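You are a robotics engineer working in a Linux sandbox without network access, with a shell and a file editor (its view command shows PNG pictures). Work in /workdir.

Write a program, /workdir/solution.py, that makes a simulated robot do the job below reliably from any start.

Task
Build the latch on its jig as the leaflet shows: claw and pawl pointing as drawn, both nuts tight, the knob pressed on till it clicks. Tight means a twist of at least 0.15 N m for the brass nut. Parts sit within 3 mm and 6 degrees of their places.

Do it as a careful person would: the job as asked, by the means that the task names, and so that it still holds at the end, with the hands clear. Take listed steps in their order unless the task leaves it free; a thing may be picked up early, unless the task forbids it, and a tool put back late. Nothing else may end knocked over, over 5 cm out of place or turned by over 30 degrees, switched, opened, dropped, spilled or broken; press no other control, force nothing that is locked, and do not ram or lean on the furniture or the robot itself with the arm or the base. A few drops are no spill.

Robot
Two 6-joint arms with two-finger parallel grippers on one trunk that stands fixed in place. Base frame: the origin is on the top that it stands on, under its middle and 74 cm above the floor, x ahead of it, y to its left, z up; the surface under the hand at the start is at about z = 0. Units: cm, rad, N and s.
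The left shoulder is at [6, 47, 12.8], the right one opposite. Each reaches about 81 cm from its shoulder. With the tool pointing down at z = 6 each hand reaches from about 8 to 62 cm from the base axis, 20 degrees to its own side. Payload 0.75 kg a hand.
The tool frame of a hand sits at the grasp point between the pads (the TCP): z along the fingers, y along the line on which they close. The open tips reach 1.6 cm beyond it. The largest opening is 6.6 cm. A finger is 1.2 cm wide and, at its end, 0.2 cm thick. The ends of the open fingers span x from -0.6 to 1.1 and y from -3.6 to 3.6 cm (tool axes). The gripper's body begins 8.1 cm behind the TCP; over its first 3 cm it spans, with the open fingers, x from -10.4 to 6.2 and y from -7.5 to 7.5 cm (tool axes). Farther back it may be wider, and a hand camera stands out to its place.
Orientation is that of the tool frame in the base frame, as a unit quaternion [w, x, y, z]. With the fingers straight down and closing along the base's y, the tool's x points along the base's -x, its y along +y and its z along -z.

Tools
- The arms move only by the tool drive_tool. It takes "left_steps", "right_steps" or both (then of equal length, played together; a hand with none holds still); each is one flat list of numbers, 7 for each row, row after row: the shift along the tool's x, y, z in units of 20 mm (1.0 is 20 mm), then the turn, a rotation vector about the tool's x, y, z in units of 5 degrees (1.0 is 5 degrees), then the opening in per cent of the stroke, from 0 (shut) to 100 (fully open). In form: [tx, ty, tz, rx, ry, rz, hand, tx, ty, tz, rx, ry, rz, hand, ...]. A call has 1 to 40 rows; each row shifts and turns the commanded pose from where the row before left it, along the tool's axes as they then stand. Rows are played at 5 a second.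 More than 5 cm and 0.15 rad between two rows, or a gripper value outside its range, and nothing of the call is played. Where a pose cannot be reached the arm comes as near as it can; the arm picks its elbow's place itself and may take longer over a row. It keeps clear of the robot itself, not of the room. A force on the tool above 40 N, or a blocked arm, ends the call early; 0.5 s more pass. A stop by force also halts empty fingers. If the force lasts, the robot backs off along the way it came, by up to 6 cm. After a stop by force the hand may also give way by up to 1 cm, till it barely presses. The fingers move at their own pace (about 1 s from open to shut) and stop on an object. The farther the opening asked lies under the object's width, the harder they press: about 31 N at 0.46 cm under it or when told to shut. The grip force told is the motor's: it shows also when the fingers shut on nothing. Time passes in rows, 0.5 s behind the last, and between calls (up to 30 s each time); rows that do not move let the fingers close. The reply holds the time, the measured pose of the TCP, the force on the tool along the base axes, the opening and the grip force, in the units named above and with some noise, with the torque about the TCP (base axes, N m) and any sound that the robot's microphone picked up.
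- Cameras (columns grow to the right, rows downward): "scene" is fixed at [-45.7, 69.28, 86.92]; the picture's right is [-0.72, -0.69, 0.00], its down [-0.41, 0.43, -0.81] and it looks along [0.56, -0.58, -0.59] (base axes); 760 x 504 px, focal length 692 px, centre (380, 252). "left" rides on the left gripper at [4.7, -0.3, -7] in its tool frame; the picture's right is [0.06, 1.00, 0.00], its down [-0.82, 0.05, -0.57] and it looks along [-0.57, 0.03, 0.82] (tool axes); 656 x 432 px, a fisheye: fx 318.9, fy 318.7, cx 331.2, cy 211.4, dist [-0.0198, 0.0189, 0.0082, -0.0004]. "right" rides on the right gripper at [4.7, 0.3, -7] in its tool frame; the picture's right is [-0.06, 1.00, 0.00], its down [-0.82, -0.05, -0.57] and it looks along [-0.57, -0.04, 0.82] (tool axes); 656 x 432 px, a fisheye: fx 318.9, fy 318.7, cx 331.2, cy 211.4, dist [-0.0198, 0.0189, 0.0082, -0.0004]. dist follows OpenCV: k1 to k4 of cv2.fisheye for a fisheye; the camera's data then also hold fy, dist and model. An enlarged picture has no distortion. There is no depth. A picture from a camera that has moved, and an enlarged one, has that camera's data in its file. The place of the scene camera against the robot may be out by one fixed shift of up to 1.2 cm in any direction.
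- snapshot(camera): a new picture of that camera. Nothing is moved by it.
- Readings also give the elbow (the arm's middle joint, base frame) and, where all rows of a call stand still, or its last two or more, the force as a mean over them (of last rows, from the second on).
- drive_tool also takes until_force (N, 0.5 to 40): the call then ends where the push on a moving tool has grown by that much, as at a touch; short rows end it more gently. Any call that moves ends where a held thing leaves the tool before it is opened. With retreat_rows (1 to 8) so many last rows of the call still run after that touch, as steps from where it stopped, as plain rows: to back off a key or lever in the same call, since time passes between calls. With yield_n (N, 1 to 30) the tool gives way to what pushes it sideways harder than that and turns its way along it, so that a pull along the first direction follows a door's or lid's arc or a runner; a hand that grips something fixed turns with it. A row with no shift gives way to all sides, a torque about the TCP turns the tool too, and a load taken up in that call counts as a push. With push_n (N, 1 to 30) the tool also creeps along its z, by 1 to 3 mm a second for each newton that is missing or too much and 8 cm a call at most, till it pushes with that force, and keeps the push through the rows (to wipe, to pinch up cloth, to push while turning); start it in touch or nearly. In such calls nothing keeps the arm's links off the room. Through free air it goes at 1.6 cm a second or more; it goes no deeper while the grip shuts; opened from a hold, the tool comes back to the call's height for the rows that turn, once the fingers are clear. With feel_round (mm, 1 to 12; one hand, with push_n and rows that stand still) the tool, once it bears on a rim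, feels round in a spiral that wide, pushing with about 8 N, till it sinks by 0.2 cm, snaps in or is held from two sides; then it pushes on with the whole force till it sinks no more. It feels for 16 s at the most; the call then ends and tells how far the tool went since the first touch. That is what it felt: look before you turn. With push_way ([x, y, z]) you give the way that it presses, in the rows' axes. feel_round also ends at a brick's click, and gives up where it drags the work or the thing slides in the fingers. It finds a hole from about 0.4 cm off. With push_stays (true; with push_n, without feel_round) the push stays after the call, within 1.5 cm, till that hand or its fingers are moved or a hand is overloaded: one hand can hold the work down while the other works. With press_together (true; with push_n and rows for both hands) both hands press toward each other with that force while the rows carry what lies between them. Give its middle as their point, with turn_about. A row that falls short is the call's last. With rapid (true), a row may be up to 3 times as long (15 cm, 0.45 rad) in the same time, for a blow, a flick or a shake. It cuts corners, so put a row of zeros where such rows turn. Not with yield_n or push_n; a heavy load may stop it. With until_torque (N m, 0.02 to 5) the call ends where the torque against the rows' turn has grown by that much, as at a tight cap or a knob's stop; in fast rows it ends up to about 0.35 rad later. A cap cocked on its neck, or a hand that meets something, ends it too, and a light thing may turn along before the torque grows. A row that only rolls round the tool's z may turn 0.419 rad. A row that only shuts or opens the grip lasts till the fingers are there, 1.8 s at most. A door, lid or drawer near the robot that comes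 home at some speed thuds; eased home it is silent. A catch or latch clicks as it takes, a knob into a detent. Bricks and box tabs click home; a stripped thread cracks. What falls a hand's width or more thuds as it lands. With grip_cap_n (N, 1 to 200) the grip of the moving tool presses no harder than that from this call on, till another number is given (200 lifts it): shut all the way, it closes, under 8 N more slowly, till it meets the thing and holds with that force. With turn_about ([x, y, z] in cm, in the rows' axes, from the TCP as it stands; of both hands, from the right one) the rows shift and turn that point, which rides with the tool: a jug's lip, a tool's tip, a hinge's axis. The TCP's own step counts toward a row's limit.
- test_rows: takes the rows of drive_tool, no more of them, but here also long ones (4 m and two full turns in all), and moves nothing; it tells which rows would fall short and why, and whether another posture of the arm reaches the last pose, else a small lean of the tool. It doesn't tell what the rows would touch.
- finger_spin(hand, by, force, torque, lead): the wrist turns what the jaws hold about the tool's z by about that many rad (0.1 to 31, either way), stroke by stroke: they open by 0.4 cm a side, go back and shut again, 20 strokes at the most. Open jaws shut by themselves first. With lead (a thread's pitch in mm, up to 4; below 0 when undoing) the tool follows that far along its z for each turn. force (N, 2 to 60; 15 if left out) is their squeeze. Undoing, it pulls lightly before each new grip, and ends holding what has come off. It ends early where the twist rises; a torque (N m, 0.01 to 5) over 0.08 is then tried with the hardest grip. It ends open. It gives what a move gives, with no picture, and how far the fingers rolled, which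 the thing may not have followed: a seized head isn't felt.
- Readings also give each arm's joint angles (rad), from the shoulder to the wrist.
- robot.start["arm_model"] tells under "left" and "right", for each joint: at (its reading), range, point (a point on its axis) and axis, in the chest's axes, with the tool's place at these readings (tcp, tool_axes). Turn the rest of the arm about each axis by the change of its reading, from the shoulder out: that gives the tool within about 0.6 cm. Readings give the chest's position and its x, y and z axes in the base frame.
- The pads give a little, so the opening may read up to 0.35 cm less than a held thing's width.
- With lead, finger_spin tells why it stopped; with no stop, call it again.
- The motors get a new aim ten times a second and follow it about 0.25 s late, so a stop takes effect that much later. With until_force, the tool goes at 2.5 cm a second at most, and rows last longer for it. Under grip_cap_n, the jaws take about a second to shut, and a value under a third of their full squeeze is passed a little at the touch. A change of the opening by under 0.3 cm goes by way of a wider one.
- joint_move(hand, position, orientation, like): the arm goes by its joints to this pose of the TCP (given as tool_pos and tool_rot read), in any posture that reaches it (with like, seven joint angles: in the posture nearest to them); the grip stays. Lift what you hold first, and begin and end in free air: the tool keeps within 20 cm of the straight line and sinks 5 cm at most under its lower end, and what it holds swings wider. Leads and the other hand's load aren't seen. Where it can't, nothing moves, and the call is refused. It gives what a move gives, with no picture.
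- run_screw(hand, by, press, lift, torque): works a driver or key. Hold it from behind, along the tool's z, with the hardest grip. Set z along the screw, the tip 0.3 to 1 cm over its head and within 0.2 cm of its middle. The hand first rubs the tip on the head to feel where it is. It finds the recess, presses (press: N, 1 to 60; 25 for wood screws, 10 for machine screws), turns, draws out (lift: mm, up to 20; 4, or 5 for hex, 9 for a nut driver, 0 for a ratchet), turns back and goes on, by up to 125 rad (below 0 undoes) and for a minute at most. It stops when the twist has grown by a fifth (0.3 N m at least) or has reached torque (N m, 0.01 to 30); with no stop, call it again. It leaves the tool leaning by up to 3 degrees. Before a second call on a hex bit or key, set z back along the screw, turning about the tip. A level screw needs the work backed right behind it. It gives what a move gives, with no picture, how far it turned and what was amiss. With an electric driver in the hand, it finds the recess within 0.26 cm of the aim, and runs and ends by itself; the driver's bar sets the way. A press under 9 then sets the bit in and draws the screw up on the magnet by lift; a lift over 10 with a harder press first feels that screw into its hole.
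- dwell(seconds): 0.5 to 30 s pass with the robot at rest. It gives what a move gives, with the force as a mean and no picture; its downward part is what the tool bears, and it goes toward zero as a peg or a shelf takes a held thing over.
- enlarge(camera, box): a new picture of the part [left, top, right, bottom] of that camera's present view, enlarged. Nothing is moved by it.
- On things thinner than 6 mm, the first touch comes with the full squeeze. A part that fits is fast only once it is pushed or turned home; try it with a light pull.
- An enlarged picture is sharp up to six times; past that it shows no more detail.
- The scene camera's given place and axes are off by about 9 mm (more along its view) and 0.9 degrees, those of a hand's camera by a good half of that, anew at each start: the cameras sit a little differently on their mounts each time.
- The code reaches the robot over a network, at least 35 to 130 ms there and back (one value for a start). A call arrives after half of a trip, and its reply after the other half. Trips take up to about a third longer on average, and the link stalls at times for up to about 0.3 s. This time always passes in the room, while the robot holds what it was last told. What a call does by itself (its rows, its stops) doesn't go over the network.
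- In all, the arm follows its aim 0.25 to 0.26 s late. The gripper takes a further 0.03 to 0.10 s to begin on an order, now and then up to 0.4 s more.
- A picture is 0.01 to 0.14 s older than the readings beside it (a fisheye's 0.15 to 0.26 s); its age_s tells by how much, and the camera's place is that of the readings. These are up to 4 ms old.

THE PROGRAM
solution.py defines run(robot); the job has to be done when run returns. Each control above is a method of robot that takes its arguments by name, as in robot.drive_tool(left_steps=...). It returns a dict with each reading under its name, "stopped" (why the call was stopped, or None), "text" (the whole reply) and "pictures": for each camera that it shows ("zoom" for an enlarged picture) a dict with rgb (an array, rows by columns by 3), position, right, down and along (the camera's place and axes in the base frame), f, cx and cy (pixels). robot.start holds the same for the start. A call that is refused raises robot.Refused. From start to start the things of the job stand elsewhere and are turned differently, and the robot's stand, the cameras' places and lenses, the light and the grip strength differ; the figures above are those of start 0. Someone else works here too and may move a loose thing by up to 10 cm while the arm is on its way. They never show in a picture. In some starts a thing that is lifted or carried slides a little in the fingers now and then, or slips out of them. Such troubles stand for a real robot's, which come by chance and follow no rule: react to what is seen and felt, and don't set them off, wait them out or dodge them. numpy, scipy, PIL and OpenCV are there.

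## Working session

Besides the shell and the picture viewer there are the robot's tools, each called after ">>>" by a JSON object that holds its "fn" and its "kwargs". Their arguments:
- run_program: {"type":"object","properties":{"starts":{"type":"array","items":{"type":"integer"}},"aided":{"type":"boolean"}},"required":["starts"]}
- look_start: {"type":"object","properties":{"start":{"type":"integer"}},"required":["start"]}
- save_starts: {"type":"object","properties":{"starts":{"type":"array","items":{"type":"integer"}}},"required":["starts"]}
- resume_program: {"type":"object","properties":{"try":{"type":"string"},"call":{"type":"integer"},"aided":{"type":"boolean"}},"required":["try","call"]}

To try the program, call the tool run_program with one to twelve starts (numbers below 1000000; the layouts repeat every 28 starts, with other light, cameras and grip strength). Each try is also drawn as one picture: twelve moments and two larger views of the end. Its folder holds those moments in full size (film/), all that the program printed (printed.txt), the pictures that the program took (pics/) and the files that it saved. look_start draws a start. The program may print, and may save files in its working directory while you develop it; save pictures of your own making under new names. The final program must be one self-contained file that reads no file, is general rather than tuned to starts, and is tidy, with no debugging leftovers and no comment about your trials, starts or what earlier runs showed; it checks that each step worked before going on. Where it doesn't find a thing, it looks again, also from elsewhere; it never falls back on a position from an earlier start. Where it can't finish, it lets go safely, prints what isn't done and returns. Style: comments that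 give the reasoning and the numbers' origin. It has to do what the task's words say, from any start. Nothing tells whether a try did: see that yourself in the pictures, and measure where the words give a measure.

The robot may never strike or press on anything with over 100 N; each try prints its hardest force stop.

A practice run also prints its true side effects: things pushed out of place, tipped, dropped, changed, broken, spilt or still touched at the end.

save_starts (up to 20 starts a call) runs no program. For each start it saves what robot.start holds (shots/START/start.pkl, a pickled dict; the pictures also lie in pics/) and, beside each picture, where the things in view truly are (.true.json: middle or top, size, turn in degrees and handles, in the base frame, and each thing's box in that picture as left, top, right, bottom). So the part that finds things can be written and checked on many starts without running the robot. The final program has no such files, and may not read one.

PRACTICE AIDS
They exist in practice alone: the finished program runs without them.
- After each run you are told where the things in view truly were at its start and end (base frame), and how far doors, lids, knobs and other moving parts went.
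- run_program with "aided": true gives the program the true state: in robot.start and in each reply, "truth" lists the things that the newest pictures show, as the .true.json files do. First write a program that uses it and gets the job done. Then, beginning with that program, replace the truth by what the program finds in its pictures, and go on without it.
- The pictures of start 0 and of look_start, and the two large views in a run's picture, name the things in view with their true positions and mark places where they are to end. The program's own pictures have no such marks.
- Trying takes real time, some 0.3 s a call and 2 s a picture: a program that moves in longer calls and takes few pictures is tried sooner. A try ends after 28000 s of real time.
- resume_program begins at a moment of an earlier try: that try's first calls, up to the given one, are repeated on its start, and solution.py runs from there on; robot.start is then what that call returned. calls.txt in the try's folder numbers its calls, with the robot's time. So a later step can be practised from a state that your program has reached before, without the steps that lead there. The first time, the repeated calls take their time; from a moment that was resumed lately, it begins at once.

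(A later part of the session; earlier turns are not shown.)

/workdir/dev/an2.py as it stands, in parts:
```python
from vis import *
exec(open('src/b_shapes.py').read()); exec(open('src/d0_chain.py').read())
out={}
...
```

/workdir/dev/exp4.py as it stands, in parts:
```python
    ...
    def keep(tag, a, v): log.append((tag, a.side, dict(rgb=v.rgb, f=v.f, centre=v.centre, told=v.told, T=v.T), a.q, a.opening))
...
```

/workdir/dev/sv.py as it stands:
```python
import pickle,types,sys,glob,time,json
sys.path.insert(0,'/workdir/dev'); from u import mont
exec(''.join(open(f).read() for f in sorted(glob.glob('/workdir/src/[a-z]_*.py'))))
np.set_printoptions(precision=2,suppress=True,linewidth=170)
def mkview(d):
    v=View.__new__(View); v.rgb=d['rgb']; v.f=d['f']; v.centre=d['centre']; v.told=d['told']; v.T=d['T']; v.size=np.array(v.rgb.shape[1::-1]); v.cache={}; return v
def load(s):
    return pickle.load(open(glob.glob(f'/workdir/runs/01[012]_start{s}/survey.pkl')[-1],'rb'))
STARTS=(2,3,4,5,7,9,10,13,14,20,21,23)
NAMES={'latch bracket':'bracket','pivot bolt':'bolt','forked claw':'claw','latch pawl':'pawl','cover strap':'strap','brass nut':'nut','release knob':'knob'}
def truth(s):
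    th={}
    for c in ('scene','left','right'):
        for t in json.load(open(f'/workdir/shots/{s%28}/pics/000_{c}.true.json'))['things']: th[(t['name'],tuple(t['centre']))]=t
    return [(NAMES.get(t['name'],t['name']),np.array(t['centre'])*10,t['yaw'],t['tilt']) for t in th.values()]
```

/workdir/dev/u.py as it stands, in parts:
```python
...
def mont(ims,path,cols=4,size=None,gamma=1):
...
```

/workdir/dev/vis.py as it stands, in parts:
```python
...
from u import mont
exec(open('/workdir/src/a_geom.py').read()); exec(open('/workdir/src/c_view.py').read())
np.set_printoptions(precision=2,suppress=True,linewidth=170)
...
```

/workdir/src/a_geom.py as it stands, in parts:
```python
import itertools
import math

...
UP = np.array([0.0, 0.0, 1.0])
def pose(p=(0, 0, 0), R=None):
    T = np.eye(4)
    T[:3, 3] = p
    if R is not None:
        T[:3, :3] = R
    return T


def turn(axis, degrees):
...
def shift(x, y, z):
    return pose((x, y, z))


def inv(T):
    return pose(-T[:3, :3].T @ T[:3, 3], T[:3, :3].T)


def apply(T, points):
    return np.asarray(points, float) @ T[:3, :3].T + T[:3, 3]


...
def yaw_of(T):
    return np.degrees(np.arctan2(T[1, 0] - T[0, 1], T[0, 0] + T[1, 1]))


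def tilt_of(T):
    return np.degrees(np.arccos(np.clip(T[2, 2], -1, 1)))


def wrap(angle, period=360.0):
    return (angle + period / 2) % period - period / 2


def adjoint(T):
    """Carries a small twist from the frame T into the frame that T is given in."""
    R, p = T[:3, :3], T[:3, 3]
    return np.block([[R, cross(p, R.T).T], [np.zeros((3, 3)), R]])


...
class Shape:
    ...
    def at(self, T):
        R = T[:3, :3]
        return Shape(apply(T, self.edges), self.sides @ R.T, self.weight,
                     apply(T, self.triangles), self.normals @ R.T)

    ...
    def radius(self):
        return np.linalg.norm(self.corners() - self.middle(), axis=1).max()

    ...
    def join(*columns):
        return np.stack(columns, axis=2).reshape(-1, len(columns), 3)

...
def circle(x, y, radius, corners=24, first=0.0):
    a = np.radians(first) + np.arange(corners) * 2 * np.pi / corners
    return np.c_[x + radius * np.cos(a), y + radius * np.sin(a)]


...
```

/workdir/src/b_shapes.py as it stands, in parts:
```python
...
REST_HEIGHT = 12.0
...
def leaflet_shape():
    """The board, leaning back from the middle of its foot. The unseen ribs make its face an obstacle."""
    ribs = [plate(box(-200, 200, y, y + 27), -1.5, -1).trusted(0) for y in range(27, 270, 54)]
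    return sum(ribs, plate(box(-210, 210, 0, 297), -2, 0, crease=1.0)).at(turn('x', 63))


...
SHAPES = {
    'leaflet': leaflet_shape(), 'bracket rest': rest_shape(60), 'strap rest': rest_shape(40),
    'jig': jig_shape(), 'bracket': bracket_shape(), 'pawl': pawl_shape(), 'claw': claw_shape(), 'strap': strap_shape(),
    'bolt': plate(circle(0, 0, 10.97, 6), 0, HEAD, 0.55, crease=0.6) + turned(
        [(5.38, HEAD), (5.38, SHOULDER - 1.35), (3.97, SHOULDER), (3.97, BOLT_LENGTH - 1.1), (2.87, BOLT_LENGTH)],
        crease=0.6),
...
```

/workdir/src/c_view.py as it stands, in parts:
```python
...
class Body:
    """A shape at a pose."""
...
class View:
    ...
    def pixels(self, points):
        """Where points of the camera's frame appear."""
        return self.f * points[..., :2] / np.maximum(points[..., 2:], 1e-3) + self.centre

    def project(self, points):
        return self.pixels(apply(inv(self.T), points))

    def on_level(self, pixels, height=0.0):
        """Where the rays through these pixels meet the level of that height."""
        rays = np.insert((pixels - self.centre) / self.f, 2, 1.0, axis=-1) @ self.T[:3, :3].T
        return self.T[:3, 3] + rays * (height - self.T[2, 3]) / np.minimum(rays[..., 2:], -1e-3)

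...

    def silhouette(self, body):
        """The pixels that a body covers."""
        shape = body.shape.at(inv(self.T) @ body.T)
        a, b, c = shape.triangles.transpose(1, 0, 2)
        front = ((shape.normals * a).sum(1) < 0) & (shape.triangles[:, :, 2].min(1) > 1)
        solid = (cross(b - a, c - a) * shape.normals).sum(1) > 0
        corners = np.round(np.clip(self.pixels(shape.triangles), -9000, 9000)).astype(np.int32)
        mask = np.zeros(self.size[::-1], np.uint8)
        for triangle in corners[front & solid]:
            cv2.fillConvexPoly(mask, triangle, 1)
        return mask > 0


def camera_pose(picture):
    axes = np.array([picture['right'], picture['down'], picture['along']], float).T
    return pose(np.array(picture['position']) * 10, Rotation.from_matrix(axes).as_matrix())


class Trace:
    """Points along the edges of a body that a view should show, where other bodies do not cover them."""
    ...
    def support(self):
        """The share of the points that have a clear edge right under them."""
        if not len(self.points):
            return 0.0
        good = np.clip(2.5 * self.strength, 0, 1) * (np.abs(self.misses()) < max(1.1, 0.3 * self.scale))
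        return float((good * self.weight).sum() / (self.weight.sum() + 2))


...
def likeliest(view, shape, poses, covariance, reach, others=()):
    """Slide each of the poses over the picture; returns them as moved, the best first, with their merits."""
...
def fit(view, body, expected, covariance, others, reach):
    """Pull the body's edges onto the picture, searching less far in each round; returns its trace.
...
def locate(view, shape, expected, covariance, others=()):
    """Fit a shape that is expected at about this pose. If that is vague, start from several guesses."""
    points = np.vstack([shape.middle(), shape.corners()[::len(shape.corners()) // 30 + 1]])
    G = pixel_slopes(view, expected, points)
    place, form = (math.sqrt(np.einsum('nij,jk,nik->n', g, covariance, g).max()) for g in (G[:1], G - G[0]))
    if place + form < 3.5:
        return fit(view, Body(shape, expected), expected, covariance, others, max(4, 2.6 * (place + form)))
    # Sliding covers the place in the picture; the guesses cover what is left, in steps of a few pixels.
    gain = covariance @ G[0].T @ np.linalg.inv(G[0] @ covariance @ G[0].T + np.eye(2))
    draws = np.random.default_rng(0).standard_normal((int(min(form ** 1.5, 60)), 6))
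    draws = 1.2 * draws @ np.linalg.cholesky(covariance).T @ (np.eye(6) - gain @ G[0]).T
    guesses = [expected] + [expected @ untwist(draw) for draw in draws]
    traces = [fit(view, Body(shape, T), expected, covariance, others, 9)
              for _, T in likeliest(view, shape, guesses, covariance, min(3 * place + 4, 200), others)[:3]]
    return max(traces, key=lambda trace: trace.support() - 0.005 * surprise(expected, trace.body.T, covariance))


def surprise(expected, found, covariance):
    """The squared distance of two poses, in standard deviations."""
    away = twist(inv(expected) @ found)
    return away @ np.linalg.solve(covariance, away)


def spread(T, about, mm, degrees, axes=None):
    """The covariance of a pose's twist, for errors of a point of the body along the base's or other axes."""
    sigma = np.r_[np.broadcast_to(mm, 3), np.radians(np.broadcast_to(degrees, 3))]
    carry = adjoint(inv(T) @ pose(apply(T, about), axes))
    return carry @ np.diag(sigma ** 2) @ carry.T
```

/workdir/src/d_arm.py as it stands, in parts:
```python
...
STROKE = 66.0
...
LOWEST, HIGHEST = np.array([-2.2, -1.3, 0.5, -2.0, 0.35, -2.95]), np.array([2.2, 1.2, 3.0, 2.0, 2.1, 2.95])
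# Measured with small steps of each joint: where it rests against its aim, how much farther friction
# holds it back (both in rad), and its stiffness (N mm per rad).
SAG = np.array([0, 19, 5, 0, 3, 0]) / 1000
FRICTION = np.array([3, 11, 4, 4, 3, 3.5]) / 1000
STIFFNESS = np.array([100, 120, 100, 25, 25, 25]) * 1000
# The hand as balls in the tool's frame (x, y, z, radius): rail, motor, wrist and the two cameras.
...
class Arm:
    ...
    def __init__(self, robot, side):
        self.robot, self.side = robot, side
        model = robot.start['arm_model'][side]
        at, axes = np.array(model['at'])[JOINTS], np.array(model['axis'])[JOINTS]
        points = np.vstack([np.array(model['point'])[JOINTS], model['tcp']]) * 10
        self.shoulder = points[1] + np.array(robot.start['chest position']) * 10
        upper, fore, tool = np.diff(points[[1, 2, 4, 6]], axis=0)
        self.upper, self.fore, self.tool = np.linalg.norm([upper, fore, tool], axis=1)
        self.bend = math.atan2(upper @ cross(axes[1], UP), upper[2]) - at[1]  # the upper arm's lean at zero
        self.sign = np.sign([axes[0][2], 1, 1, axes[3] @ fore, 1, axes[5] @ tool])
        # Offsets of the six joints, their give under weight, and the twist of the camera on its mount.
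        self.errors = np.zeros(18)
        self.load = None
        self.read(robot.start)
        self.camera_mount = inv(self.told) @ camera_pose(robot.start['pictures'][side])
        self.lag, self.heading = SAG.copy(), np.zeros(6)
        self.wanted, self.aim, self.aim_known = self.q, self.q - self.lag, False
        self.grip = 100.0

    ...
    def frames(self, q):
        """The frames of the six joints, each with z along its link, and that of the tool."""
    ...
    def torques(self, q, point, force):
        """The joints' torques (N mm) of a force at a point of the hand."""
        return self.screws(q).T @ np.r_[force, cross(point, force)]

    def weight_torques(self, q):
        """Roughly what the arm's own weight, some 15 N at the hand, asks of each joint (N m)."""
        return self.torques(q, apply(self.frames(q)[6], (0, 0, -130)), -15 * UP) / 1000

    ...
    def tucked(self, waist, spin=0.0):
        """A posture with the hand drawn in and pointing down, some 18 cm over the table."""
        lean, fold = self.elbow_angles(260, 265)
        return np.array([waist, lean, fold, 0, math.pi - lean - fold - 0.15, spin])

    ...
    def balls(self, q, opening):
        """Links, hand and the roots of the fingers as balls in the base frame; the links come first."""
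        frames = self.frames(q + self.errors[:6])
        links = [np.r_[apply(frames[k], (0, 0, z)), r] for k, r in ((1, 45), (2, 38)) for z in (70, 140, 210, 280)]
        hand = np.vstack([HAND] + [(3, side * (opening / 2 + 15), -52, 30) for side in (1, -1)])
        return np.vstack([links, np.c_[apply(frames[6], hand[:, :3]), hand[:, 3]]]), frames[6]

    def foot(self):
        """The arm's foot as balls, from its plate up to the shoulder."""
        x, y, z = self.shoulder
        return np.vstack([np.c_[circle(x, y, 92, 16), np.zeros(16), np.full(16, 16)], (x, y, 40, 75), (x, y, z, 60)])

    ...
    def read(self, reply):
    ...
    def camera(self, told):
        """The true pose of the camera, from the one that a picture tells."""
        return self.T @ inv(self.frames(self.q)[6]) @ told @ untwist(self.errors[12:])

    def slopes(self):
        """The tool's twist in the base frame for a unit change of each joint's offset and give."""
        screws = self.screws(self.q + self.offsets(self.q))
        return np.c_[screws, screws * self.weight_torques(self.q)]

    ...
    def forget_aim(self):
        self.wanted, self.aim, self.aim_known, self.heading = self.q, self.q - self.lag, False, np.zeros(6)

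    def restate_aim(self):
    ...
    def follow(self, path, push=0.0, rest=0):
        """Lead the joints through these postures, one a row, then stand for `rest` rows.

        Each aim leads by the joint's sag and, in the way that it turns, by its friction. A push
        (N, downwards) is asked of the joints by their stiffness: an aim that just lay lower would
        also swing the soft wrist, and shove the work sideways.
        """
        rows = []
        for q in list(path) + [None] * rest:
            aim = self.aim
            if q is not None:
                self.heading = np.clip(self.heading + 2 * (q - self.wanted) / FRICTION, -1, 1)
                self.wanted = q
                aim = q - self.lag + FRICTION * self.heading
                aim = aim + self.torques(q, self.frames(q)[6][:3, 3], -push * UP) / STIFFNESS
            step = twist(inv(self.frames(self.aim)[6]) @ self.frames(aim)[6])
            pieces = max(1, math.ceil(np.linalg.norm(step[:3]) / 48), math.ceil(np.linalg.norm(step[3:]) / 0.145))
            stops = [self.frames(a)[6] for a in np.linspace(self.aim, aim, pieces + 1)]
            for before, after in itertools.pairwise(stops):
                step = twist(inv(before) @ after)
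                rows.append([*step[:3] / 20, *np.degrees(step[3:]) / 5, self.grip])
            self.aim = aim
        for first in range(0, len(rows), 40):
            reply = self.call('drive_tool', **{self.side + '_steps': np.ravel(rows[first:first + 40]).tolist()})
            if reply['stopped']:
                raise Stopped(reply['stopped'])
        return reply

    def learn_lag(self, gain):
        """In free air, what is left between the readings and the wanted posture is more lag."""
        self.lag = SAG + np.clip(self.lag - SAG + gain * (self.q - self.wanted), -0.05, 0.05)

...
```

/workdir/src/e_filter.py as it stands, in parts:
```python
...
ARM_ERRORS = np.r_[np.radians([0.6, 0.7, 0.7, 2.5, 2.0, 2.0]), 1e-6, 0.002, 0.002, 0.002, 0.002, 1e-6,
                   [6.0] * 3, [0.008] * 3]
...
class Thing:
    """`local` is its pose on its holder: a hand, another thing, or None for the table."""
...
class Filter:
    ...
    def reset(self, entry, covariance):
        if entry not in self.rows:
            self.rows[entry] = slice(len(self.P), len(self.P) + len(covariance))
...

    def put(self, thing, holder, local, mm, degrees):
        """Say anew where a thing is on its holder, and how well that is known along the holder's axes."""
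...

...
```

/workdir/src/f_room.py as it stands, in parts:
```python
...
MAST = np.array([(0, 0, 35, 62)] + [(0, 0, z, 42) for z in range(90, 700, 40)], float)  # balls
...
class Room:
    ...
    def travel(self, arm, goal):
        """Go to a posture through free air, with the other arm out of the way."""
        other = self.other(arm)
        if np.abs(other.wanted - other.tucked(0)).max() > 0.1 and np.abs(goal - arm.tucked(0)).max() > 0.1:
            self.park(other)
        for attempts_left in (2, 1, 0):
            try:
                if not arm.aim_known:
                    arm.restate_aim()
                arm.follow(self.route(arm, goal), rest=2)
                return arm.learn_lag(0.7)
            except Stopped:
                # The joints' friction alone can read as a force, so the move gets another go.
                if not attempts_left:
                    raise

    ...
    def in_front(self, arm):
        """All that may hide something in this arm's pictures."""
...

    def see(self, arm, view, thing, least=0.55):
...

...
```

View /workdir/view/a.png

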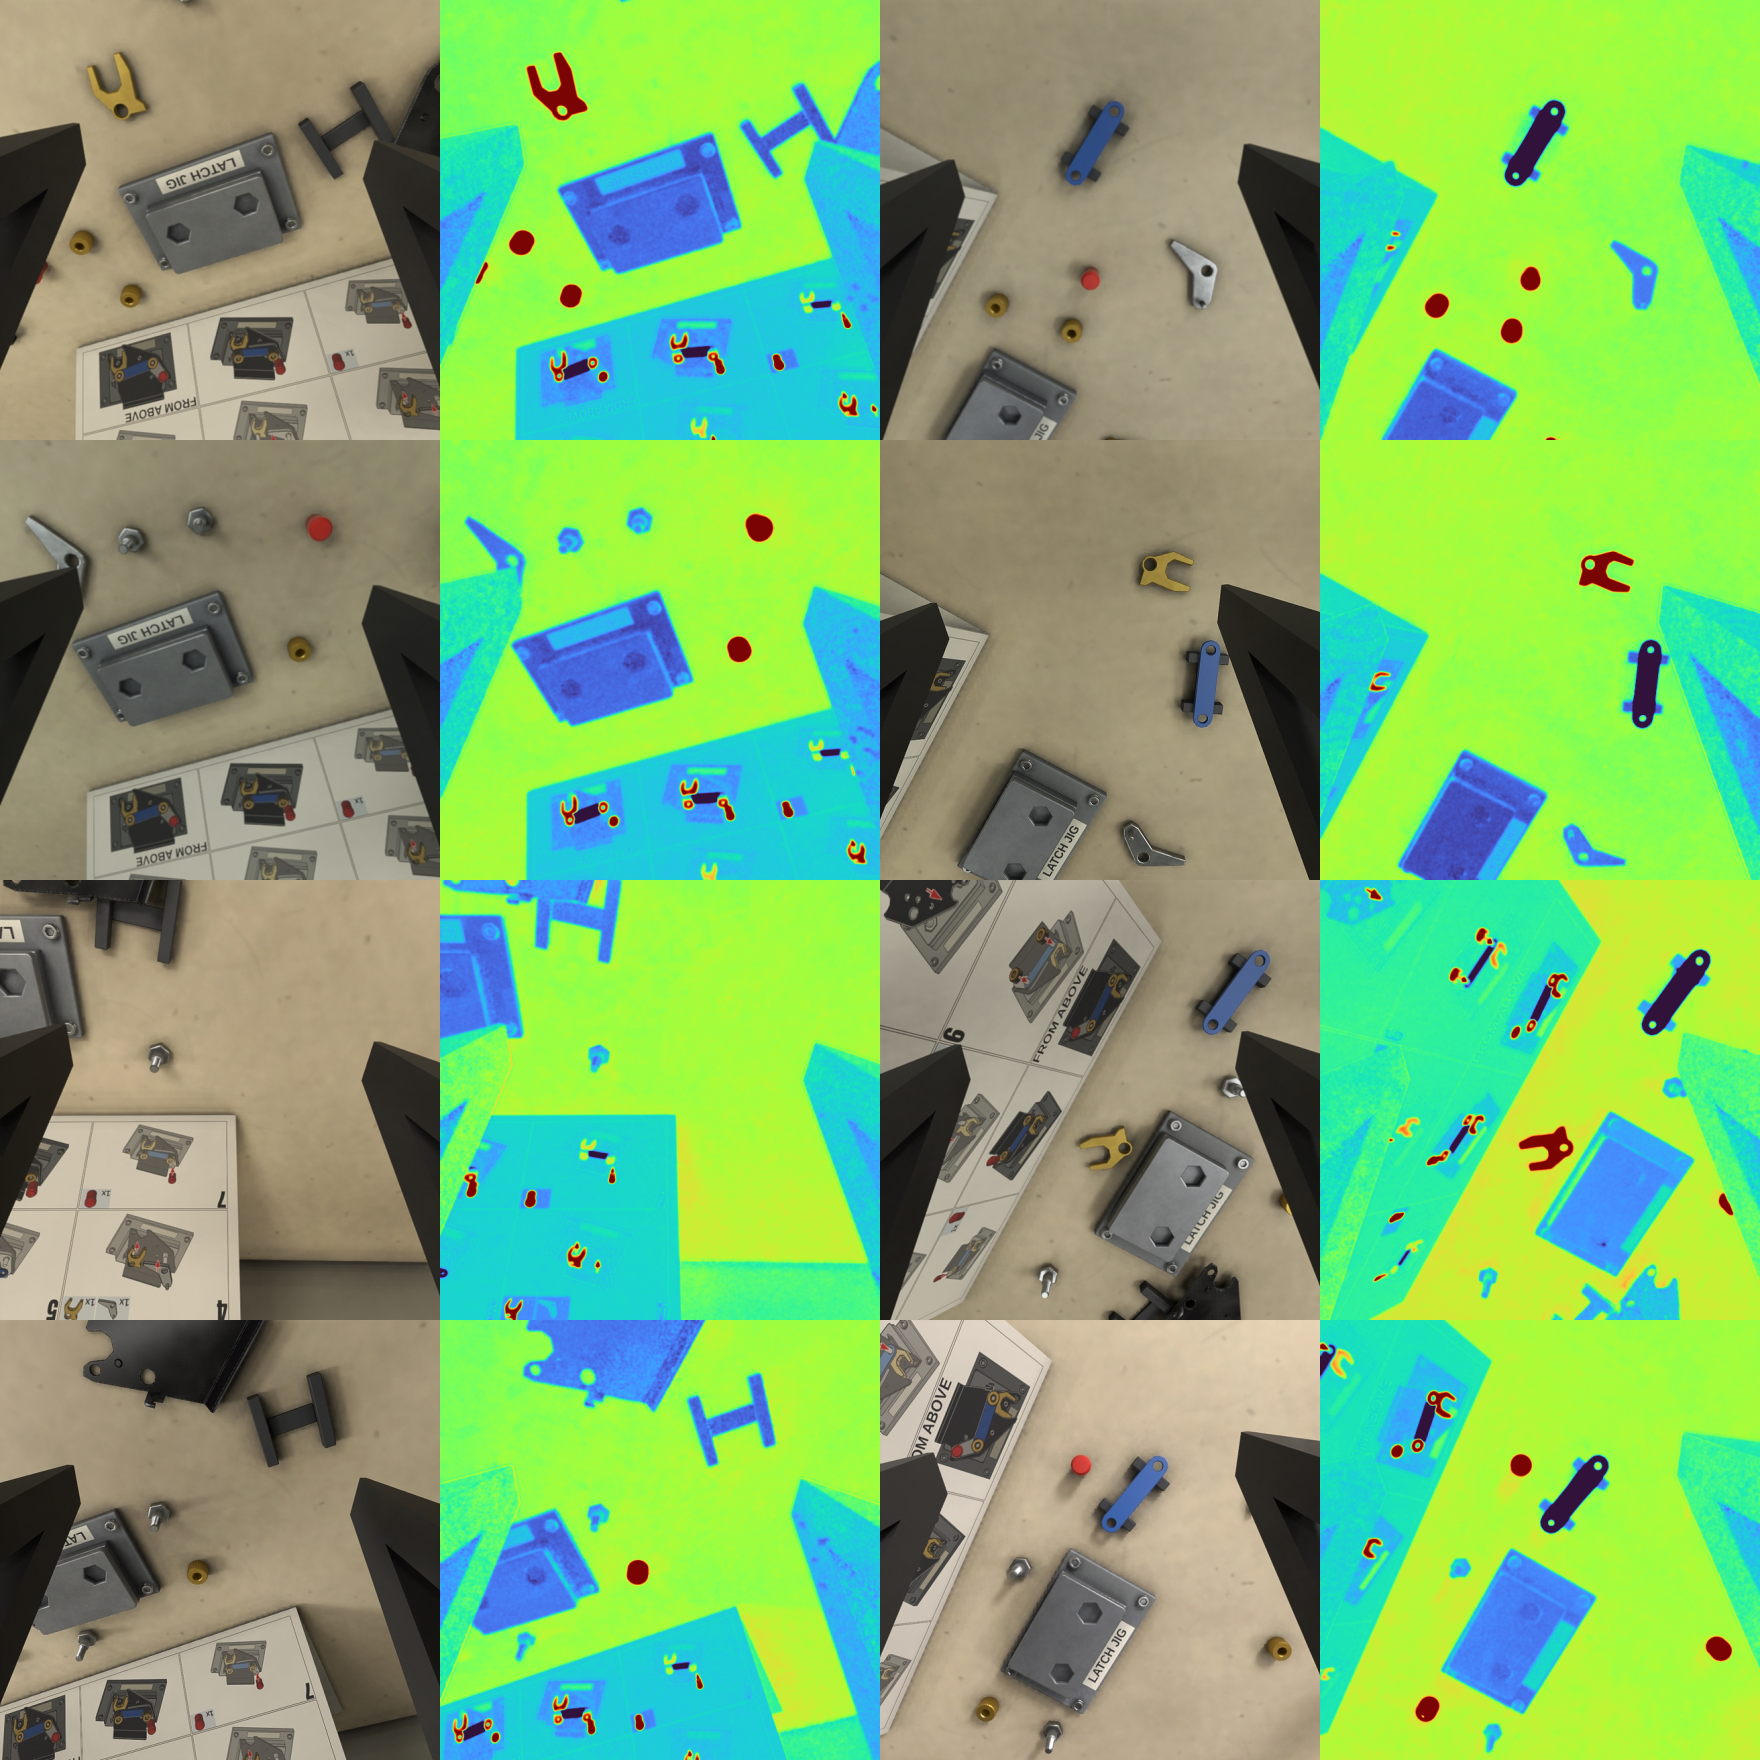

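```bash
cd /workdir; python3 - <<'E'
p='src/c_view.py'; s=open(p).read()
s=s.replace('''    traces = [fit(view, Body(shape, T), expected, covariance, others, 9)
              for _, T in likeliest(view, shape, guesses, covariance, min(3 * place + 4, 200), others)[:3]]
    return max(traces, key=lambda trace: trace.support() - 0.005 * surprise(expected, trace.body.T, covariance))
''','''    slid = likeliest(view, shape, guesses, covariance, min(3 * place + 4, 200), others)
    starts = zip([T for _, T in slid[:2] + slid], (6, 6, 12, 12, 17, 17)[:2 + int(form)])
    traces = [fit(view, Body(shape, T), expected, covariance, others, reach) for T, reach in starts]

    def merit(trace):
        return trace.support() - 0.004 * surprise(expected, trace.body.T, covariance)

    best = max(traces, key=merit)
    return max(best, fit(view, Body(shape, best.body.T), expected, covariance, others, 12), key=merit)
''')
s=s.replace('''    def silhouette(self, body):
        """The pixels that a body covers."""''','''    def colours(self):
        """Masks of the four colours of the job's things, told from the table's by ratios, which shadows keep."""
        if 'colours' not in self.cache:
            red, green, blue = np.log(cv2.GaussianBlur(self.rgb.astype(np.float32), (0, 0), 1.0) + 10).transpose(2, 0, 1)
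            warm, yellow = red - blue, green - (red + blue) / 2
            # The table is the warmest of the large, bright faces. Against it, steel and black paint read
            # about -0.22, the strap -1.1, brass +0.65 and the knob +0.9 with a yellow of -0.5.
            plain = (green > np.percentile(green, 75) - 0.5) & (np.abs(warm - 0.25) < 0.3)
            warm -= np.percentile(warm[plain], 80) if plain.any() else 0.3
            self.cache['colours'] = {'grey': (warm < -0.125) & (warm > -0.6), 'blue': warm < -0.6,
                                     'brass': (warm > 0.25) & (yellow > -0.1), 'red': (warm > 0.25) & (yellow < -0.2)}
        return self.cache['colours']

    def silhouette(self, body):
        """The pixels that a body covers."""''')
s=s.replace('''def camera_pose(picture):''','''def grown(mask, pixels):
    return cv2.distanceTransform((~mask).astype(np.uint8), cv2.DIST_L2, 3) <= pixels


def camera_pose(picture):''')
open(p,'w').write(s)
p='src/b_shapes.py'; s=open(p).read()
s=s.replace(".at(turn('x', 63))",".at(turn('x', 61))")
open(p,'w').write(s)
p='src/d_arm.py'; s=open(p).read()
s=s.replace('''# Measured with small steps of each joint: where it rests against its aim, how much farther friction
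# holds it back (both in rad), and its stiffness (N mm per rad).
SAG = np.array([0, 19, 5, 0, 3, 0]) / 1000
FRICTION = np.array([3, 11, 4, 4, 3, 3.5]) / 1000
''','''# Measured from aims and readings of each joint: where it rests against its aim and how much farther
# friction holds it back (in rad, and in rad per N m of weight), and its stiffness (N mm per rad).
SAG = np.array([(0, -6, 6, 0, 1, 0), (0, 3.6, 0, 7.5, 2, 0)]) / 1000
FRICTION = np.array([(2.7, 3, 5, 3, 3, 3), (0, 1.3, 0, 0, 0, 0)]) / 1000
''')
s=s.replace('''        self.lag, self.heading = SAG.copy(), np.zeros(6)
        self.wanted, self.aim, self.aim_known = self.q, self.q - self.lag, False
        self.grip = 100.0''','''        self.lag, self.grip = np.zeros(6), 100.0
        self.forget_aim()''')
s=s.replace('''        self.wanted, self.aim, self.aim_known, self.heading = self.q, self.q - self.lag, False, np.zeros(6)
''','''        self.wanted, self.heading, self.aim_known = self.q, np.zeros(6), False
        self.aim = self.aim_for(self.q)

    def aim_for(self, q, push=0.0):
        """The aim that leads each joint by its sag and, in the way that it turns, by its friction.

        A push (N, downwards) is asked of the joints by their stiffness: an aim that just lay lower
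        would also swing the soft wrist, and shove the work sideways.
        """
        weight = self.weight_torques(q)
        lead = self.heading * (FRICTION[0] + FRICTION[1] * np.abs(weight)) - SAG[0] - SAG[1] * weight - self.lag
        return q + lead + self.torques(q, self.frames(q)[6][:3, 3], -push * UP) / STIFFNESS
''')
i=s.index('        """Lead the joints through these'); j=s.index('        rows = []\n')
s=s[:i]+'        """Lead the joints through these postures, one a row, then stand for `rest` rows."""\n'+s[j:]
s=s.replace('''                self.heading = np.clip(self.heading + 2 * (q - self.wanted) / FRICTION, -1, 1)
                self.wanted = q
                aim = q - self.lag + FRICTION * self.heading
                aim = aim + self.torques(q, self.frames(q)[6][:3, 3], -push * UP) / STIFFNESS
''','''                self.heading = np.clip(self.heading + 2 * (q - self.wanted) / FRICTION[0], -1, 1)
                self.wanted, aim = q, self.aim_for(q, push)
''')
s=s.replace("self.lag = SAG + np.clip(self.lag - SAG + gain * (self.q - self.wanted), -0.05, 0.05)","self.lag = np.clip(self.lag + gain * (self.q - self.wanted), -0.05, 0.05)")
open(p,'w').write(s)
p='src/f_room.py'; s=open(p).read()
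s=s.replace("return arm.learn_lag(0.7)","return arm.learn_lag(0.4)")
open(p,'w').write(s)
E
cat > src/g_find.py <<'E'


# ----------------------------------------------------------------------------------------------
# Finding the things: patches of the right colour say where to try a shape, its edges say whether it is there.
# ----------------------------------------------------------------------------------------------
class Kind(NamedTuple):
    colour: str
    count: int
    period: float = 360.0  # the turn after which it looks the same; 0 if it is round
    propped: bool = False  # it may lie on a rest, or lean on one


KINDS = {  # each before those that it may lie on
    'jig': Kind('grey', 1), 'bracket': Kind('grey', 1, propped=True), 'strap': Kind('blue', 1, 180, True),
    'bracket rest': Kind('grey', 1, 180), 'pawl': Kind('grey', 1), 'claw': Kind('brass', 1),
    'bolt': Kind('grey', 2, 60), 'nut': Kind('brass', 2, 0), 'knob': Kind('red', 1, 0),
}
TABLE = (20, 640, -620, 520)  # x from, to, y from, to: all of it that the arms can reach


def turns(kind, step):
    period = KINDS[kind].period
    return np.arange(0, period, step) if period else [0.0]


def lying_doubt(kind, mm, degrees):
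    """How well a thing on the table is known: its place and turn by so much, its height and lean by its kind."""
    height, lean = (5.0, 6.0) if KINDS[kind].propped else (0.1, 0.15)
    return (mm, mm, height), (lean, lean, degrees if KINDS[kind].period else 0.1)


def fills(view, body, colour, blind):
    """Whether the body's visible outline holds its colour, with little more of that round it."""
    scale = view.scale(apply(body.T, body.shape.middle()))
    outline, mask = view.silhouette(body), view.colours()[colour][~blind]
    inside, round_it = outline[~blind], (grown(outline, 4 * scale) & ~grown(outline, 1.5 * scale))[~blind]
    return inside.any() and round_it.any() and mask[inside].mean() > 0.65 and mask[round_it].mean() < 0.3


class Finder(Room):
    def known(self, kind):
        return [thing for thing in self.things if thing.kind == kind]

    def missing(self, kinds):
        return [kind for kind in kinds if len(self.known(kind)) < KINDS[kind].count]

    def add(self, kind, T, mm, degrees):
        thing = Thing(kind)
        self.filter.put(thing, None, T, mm, degrees)
        self.things.append(thing)
        return thing

    def blind(self, arm, view, bodies):
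        """The pixels that show these bodies, the robot, or nothing of the table."""
        mask = np.zeros(view.size[::-1], np.uint8)
        other = self.other(arm)
        for ball in np.vstack([MAST, arm.foot(), other.foot(), other.balls(other.q, STROKE)[0]]):
            point = apply(inv(view.T), ball[:3])
            if point[2] > 1.5 * ball[3] and view.inside(view.pixels(point), -600):
                cv2.circle(mask, view.pixels(point).astype(int).tolist(), int(view.f * ball[3] / point[2]), 1, -1)
        x, y, _ = view.on_level(np.indices(view.size).T).transpose(2, 0, 1)
        mask = (mask > 0) | (x < TABLE[0] - 40) | (x > TABLE[1] + 40) | (y < TABLE[2] - 40) | (y > TABLE[3] + 40)
        for body in bodies:
            mask |= view.silhouette(body)
        return grown(mask, 4)

    def try_patch(self, arm, view, kind, pixels, blind):
        """Fit the kind's shape to a patch; returns its pose, or None if it is something else."""
        shape, others = SHAPES[kind], self.in_front(arm)
        height = shape.middle()[2] + REST_HEIGHT / 2 * KINDS[kind].propped
        centre = view.on_level(pixels.mean(0), height)
        guesses = [shift(*centre) @ turn('z', angle) @ shift(*-shape.middle())
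                   for angle in turns(kind, np.clip(400 / shape.radius(), 5, 15))]
        if not 0.3 < len(pixels) / max(view.silhouette(Body(shape, guesses[0])).sum(), 1) < 3.5:
            return None
        doubt = spread(guesses[0], shape.middle(), (10, 10, 0.01), 1)
        traces = []
        for _, T in likeliest(view, shape, guesses, doubt, 0.7 * shape.radius() * view.scale(centre), others)[:4]:
            # The camera's own place may be out, so even what lies flat gets some freedom.
            mm, degrees = np.hypot(lying_doubt(kind, 3, 4), [[self.unsure(arm)], [self.unsure(arm) / 5]])
            traces.append(fit(view, Body(shape, T), T, spread(T, shape.middle(), mm, degrees), others, 9))
        best = max(traces, key=Trace.support)
        if best.support() > 0.55 and best.shown > 0.4 and fills(view, best.body, KINDS[kind].colour, blind):
            return best.body.T
        return None

    def unsure(self, arm):
        """How far (mm) this arm's picture of the table may be out."""
        J = (adjoint(inv(pose(arm.T[:3, 3] * (1, 1, 0)))) @ self.filter.slopes(arm))[:3]
        return math.sqrt(np.trace(J @ self.filter.P @ J.T) / 3)

    def recognise(self, arm, view, kinds):
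        """Add the things of these kinds that the picture shows and that are not known yet."""
        for kind in self.missing(kinds):
            blind = self.blind(arm, view, self.in_front(arm))
            mask = (view.colours()[KINDS[kind].colour] & ~blind).astype(np.uint8)
            count, labels, stats, _ = cv2.connectedComponentsWithStats(cv2.morphologyEx(mask, cv2.MORPH_OPEN, None))
            for label in np.flatnonzero(stats[1:, cv2.CC_STAT_AREA] > 80) + 1:
                T = self.try_patch(arm, view, kind, np.argwhere(labels == label)[:, ::-1], blind)
                if T is None:
                    continue
                if not KINDS[kind].propped:
                    middle = SHAPES[kind].middle()
                    place = view.on_level(view.project(apply(T, middle)), middle[2])
                    T = shift(*place) @ turn('z', yaw_of(T)) @ shift(*-middle)
                thing = self.add(kind, T, *lying_doubt(kind, 3 + 2 * self.unsure(arm), 3 + self.unsure(arm) / 4))
                if not self.see(arm, view, thing):
                    self.things.remove(thing)
                elif kind == 'strap' and thing.T[2, 3] > REST_HEIGHT / 2 and not self.known('strap rest'):
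                    self.add('strap rest', shift(*thing.T[:2, 3], 0) @ turn('z', yaw_of(thing.T)), 1, 1)
                if not self.missing([kind]):
                    break
E
sed -i 's/^import math$/import math\nfrom typing import NamedTuple/' src/a_geom.py
cat > dev/t3.py <<'E'
exec(open('/workdir/dev/sv.py').read())
_try=Finder.try_patch
for s in (list(map(int,sys.argv[1:])) or STARTS):
    log,J,LF,err=load(s); st=pickle.load(open(f'/workdir/shots/{s}/start.pkl','rb')); room=Finder(types.SimpleNamespace(start=st)); A={a.side:a for a in room.arms}
    tr=truth(s); lf=[t for t in tr if t[0]=='leaflet'][0]
    for a in room.arms: a.errors=err[a.side].copy(); room.filter.reset(a,np.diag((ARM_ERRORS/12)**2)); a.q=a.tucked(0)
    room.add('jig',J,.3,.1); room.add('leaflet',LF if s!=10 else LF@shift(110,0,0),1,1); t0=time.time(); ims=[]
    for tag,h,d,q,o in log:
        if tag!='tile': continue
        a=A[h]; a.q=q; a.opening=o; room.other(a).q=a.tucked(0); v=mkview(d); v.T=a.camera(v.told); n=len(room.things)
        room.recognise(a,v,list(KINDS))
        im=v.rgb.copy(); b=room.blind(a,v,room.in_front(a)); im[b]=im[b]//2+np.array([0,60,0],np.uint8); ims.append(im)
    out=[]
    for t in room.things[2:]:
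        c=[x for x in tr if x[0]==t.kind]
        if not c: out.append(t.kind+' ?'); continue
        x=min(c,key=lambda x:np.linalg.norm(x[1]-t.middle())); e=np.linalg.norm(x[1]-t.middle())
        out.append('%s %.0f/%.0f'%(t.kind,e,wrap(yaw_of(t.T)-x[2],KINDS[t.kind].period or 1e-3) if t.kind in KINDS else 0)+(' T%.0f(%d)'%(tilt_of(t.T),x[3]) if t.kind=='bracket' else '')+(' z%.1f'%t.T[2,3] if t.kind=='strap' else ''))
    print(s,'%.0fs'%(time.time()-t0),'MISSING',room.missing(KINDS),'|',', '.join(sorted(out)))
    mont(ims,'/workdir/view/a.png',4,460)
E
python3 dev/t3.py
```

```text
2 10s MISSING ['nut'] | bolt 4/-2, bolt 4/4, bracket 4/0 T3(7), bracket rest 3/-0, claw 3/0, knob 1/-0, nut 2/0, pawl 0/0, strap 4/0 z8.7, strap rest 2/0
3 10s MISSING [] | bolt 4/-1, bolt 4/1, bracket 3/0 T4(6), bracket rest 3/0, claw 4/-0, knob 5/0, nut 4/0, nut 5/0, pawl 4/-1, strap 11/1 z2.5
4 8s MISSING ['bracket rest'] | bolt 4/2, bolt 5/-0, bracket 2/0 T2(0), claw 5/0, knob 4/0, nut 3/-0, nut 5/0, pawl 6/-1, strap 6/0 z9.9, strap rest 6/0
5 10s MISSING ['bolt'] | bolt 9/-4, bracket 6/-0 T6(6), bracket rest 7/-0, claw 7/-0, knob 8/0, nut 8/-0, nut 8/-0, pawl 8/-1, strap 9/-0 z9.7, strap rest 9/0
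7 9s MISSING [] | bolt 5/-2, bolt 5/2, bracket 5/-1 T2(0), bracket rest 4/-0, claw 5/-0, knob 5/-0, nut 4/0, nut 9/0, pawl 9/-2, strap 7/-0 z9.4, strap rest 7/0
9 9s MISSING [] | bolt 6/10, bolt 7/-2, bracket 6/0 T18(15), bracket rest 503/-25, claw 7/-0, knob 6/-0, nut 6/-0, nut 8/-0, pawl 7/-1, strap 8/0 z11.1, strap rest 8/0
10 10s MISSING ['bracket rest'] | bolt 1/-1, bolt 8/-3, bracket 2/-1 T7(9), claw 2/-0, knob 7/0, nut 1/0, nut 3/0, pawl 7/-2, strap 10/-0 z12.0, strap rest 10/0
13 8s MISSING ['bracket rest'] | bolt 5/1, bolt 6/3, bracket 5/-0 T1(0), claw 4/1, knob 6/-0, nut 4/-0, nut 5/0, pawl 6/-2, strap 5/-1 z10.0, strap rest 5/0
14 9s MISSING ['claw', 'knob'] | bolt 2/1, bolt 2/1, bracket 5/-0 T3(7), bracket rest 2/0, nut 1/-0, nut 2/0, pawl 2/-0, strap 7/0 z5.9
20 10s MISSING ['knob'] | bolt 3/-1, bolt 4/1, bracket 3/-0 T8(10), bracket rest ?, claw 1/-1, nut 2/-0, nut 2/0, pawl 2/-1, strap 10/2 z3.1
21 13s MISSING [] | bolt 4/-2, bolt 420/5, bracket 6/0 T8(8), bracket rest ?, claw 5/1, knob 4/0, nut 5/-0, nut 5/0, pawl 4/-0, strap 4/2 z10.1, strap rest 2/0
23 16s MISSING [] | bolt 1/5, bolt 5/-8, bracket 4/1 T8(11), bracket rest 480/-63, claw 5/1, knob 4/-0, nut 1/0, nut 5/-0, pawl 352/150, strap 11/0 z3.9
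```

```bash
cd /workdir; sed -i "s/    mont(ims,'\/workdir\/view\/a.png',4,460)/    if len(sys.argv)>1: print([(t.kind,(t.middle()-min([x for x in tr if x[0]==t.kind] or tr,key=lambda x:np.linalg.norm(x[1]-t.middle()))[1]).round(0).tolist(),t.middle()[:2].round(0).tolist()) for t in room.things[2:]]); print({h:np.degrees(e[:6]) for h,e in err.items()})\n    mont(ims,'\/workdir\/view\/a.png',4,460)/" dev/t3.py; python3 dev/t3.py 5 9 21 23
```

```text
5 10s MISSING ['bolt'] | bolt 9/-4, bracket 6/-0 T6(6), bracket rest 7/-0, claw 7/-0, knob 8/0, nut 8/-0, nut 8/-0, pawl 8/-1, strap 9/-0 z9.7, strap rest 9/0
[('bracket', [5.0, -3.0, -1.0], [290.0, 2.0]), ('bolt', [8.0, -5.0, 0.0], [398.0, 197.0]), ('nut', [7.0, -5.0, -0.0], [418.0, 147.0]), ('knob', [7.0, -3.0, 0.0], [274.0, 216.0]), ('bracket rest', [6.0, -4.0, 0.0], [386.0, 296.0]), ('strap', [3.0, -8.0, -2.0], [451.0, -197.0]), ('strap rest', [4.0, -8.0, 0.0], [452.0, -197.0]), ('pawl', [1.0, -8.0, 0.0], [350.0, -312.0]), ('nut', [3.0, -8.0, -0.0], [423.0, -95.0]), ('claw', [-0.0, -7.0, 0.0], [234.0, -202.0])]
{'left': array([-1.91, -0.16, -0.23,  6.01, -1.24,  0.83]), 'right': array([-0.06, -0.27,  0.1 , -2.43,  0.43,  2.63])}
9 9s MISSING [] | bolt 6/10, bolt 7/-2, bracket 6/0 T18(15), bracket rest 503/-25, claw 7/-0, knob 6/-0, nut 6/-0, nut 8/-0, pawl 7/-1, strap 8/0 z11.1, strap rest 8/0
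[('claw', [6.0, 3.0, 0.0], [379.0, 115.0]), ('bolt', [6.0, 3.0, 0.0], [303.0, 205.0]), ('bracket', [5.0, 3.0, -1.0], [194.0, 235.0]), ('bolt', [5.0, 2.0, 0.0], [103.0, 50.0]), ('nut', [6.0, 2.0, -0.0], [182.0, 74.0]), ('knob', [6.0, 2.0, 0.0], [143.0, -11.0]), ('bracket rest', [338.0, -372.0, -0.0], [486.0, -130.0]), ('pawl', [7.0, 2.0, 0.0], [162.0, -113.0]), ('nut', [7.0, 4.0, -0.0], [165.0, -267.0]), ('strap', [7.0, 2.0, -1.0], [304.0, -152.0]), ('strap rest', [8.0, 2.0, 0.0], [305.0, -152.0])]
{'left': array([ 1.11,  0.51,  0.2 , -3.54, -1.95, -1.03]), 'right': array([-0.33,  0.24, -0.53,  1.33, -1.06,  0.9 ])}
21 8s MISSING [] | bolt 4/-2, bolt 420/5, bracket 6/0 T8(8), bracket rest ?, claw 5/1, knob 4/0, nut 5/-0, nut 5/0, pawl 4/-0, strap 4/2 z10.1, strap rest 2/0
[('bracket', [-5.0, 2.0, 1.0], [305.0, 115.0]), ('bracket rest', [-2.0, -71.0, -11.0], [308.0, 42.0]), ('bolt', [-4.0, 1.0, 0.0], [113.0, 8.0]), ('strap', [-2.0, 2.0, -2.0], [382.0, -394.0]), ('strap rest', [-1.0, 2.0, 0.0], [383.0, -394.0]), ('claw', [-3.0, 4.0, 0.0], [363.0, -258.0]), ('knob', [-2.0, 3.0, 0.0], [320.0, -363.0]), ('bolt', [-41.0, -418.0, 0.0], [444.0, -261.0]), ('nut', [-2.0, 5.0, -0.0], [270.0, -384.0]), ('pawl', [-4.0, 3.0, 0.0], [193.0, -308.0]), ('nut', [-4.0, 3.0, -0.0], [111.0, -131.0])]
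{'left': array([-0.79, -0.29,  0.42,  0.74,  1.73,  0.21]), 'right': array([-0.5 ,  0.34,  0.08,  2.17,  0.47,  1.51])}
23 10s MISSING [] | bolt 1/5, bolt 5/-8, bracket 4/1 T8(11), bracket rest 480/-63, claw 5/1, knob 4/-0, nut 1/0, nut 5/-0, pawl 352/150, strap 11/0 z3.9
[('pawl', [217.0, 277.0, 0.0], [500.0, 78.0]), ('bolt', [-1.0, -1.0, 0.0], [248.0, 62.0]), ('nut', [-0.0, 0.0, -0.0], [317.0, 75.0]), ('bracket', [-3.0, -2.0, -2.0], [279.0, 257.0]), ('strap', [4.0, -7.0, -8.0], [379.0, -380.0]), ('bracket rest', [233.0, -420.0, -0.0], [505.0, -197.0]), ('claw', [4.0, -2.0, 0.0], [397.0, -216.0]), ('nut', [4.0, -3.0, -0.0], [281.0, -108.0]), ('knob', [2.0, -3.0, 0.0], [156.0, -228.0]), ('bolt', [5.0, -1.0, 0.0], [221.0, -161.0])]
{'left': array([-2.32, -0.38,  0.26,  4.83,  1.35, -0.8 ]), 'right': array([-0.51,  0.21, -0.06,  0.77, -0.12,  1.2 ])}
```

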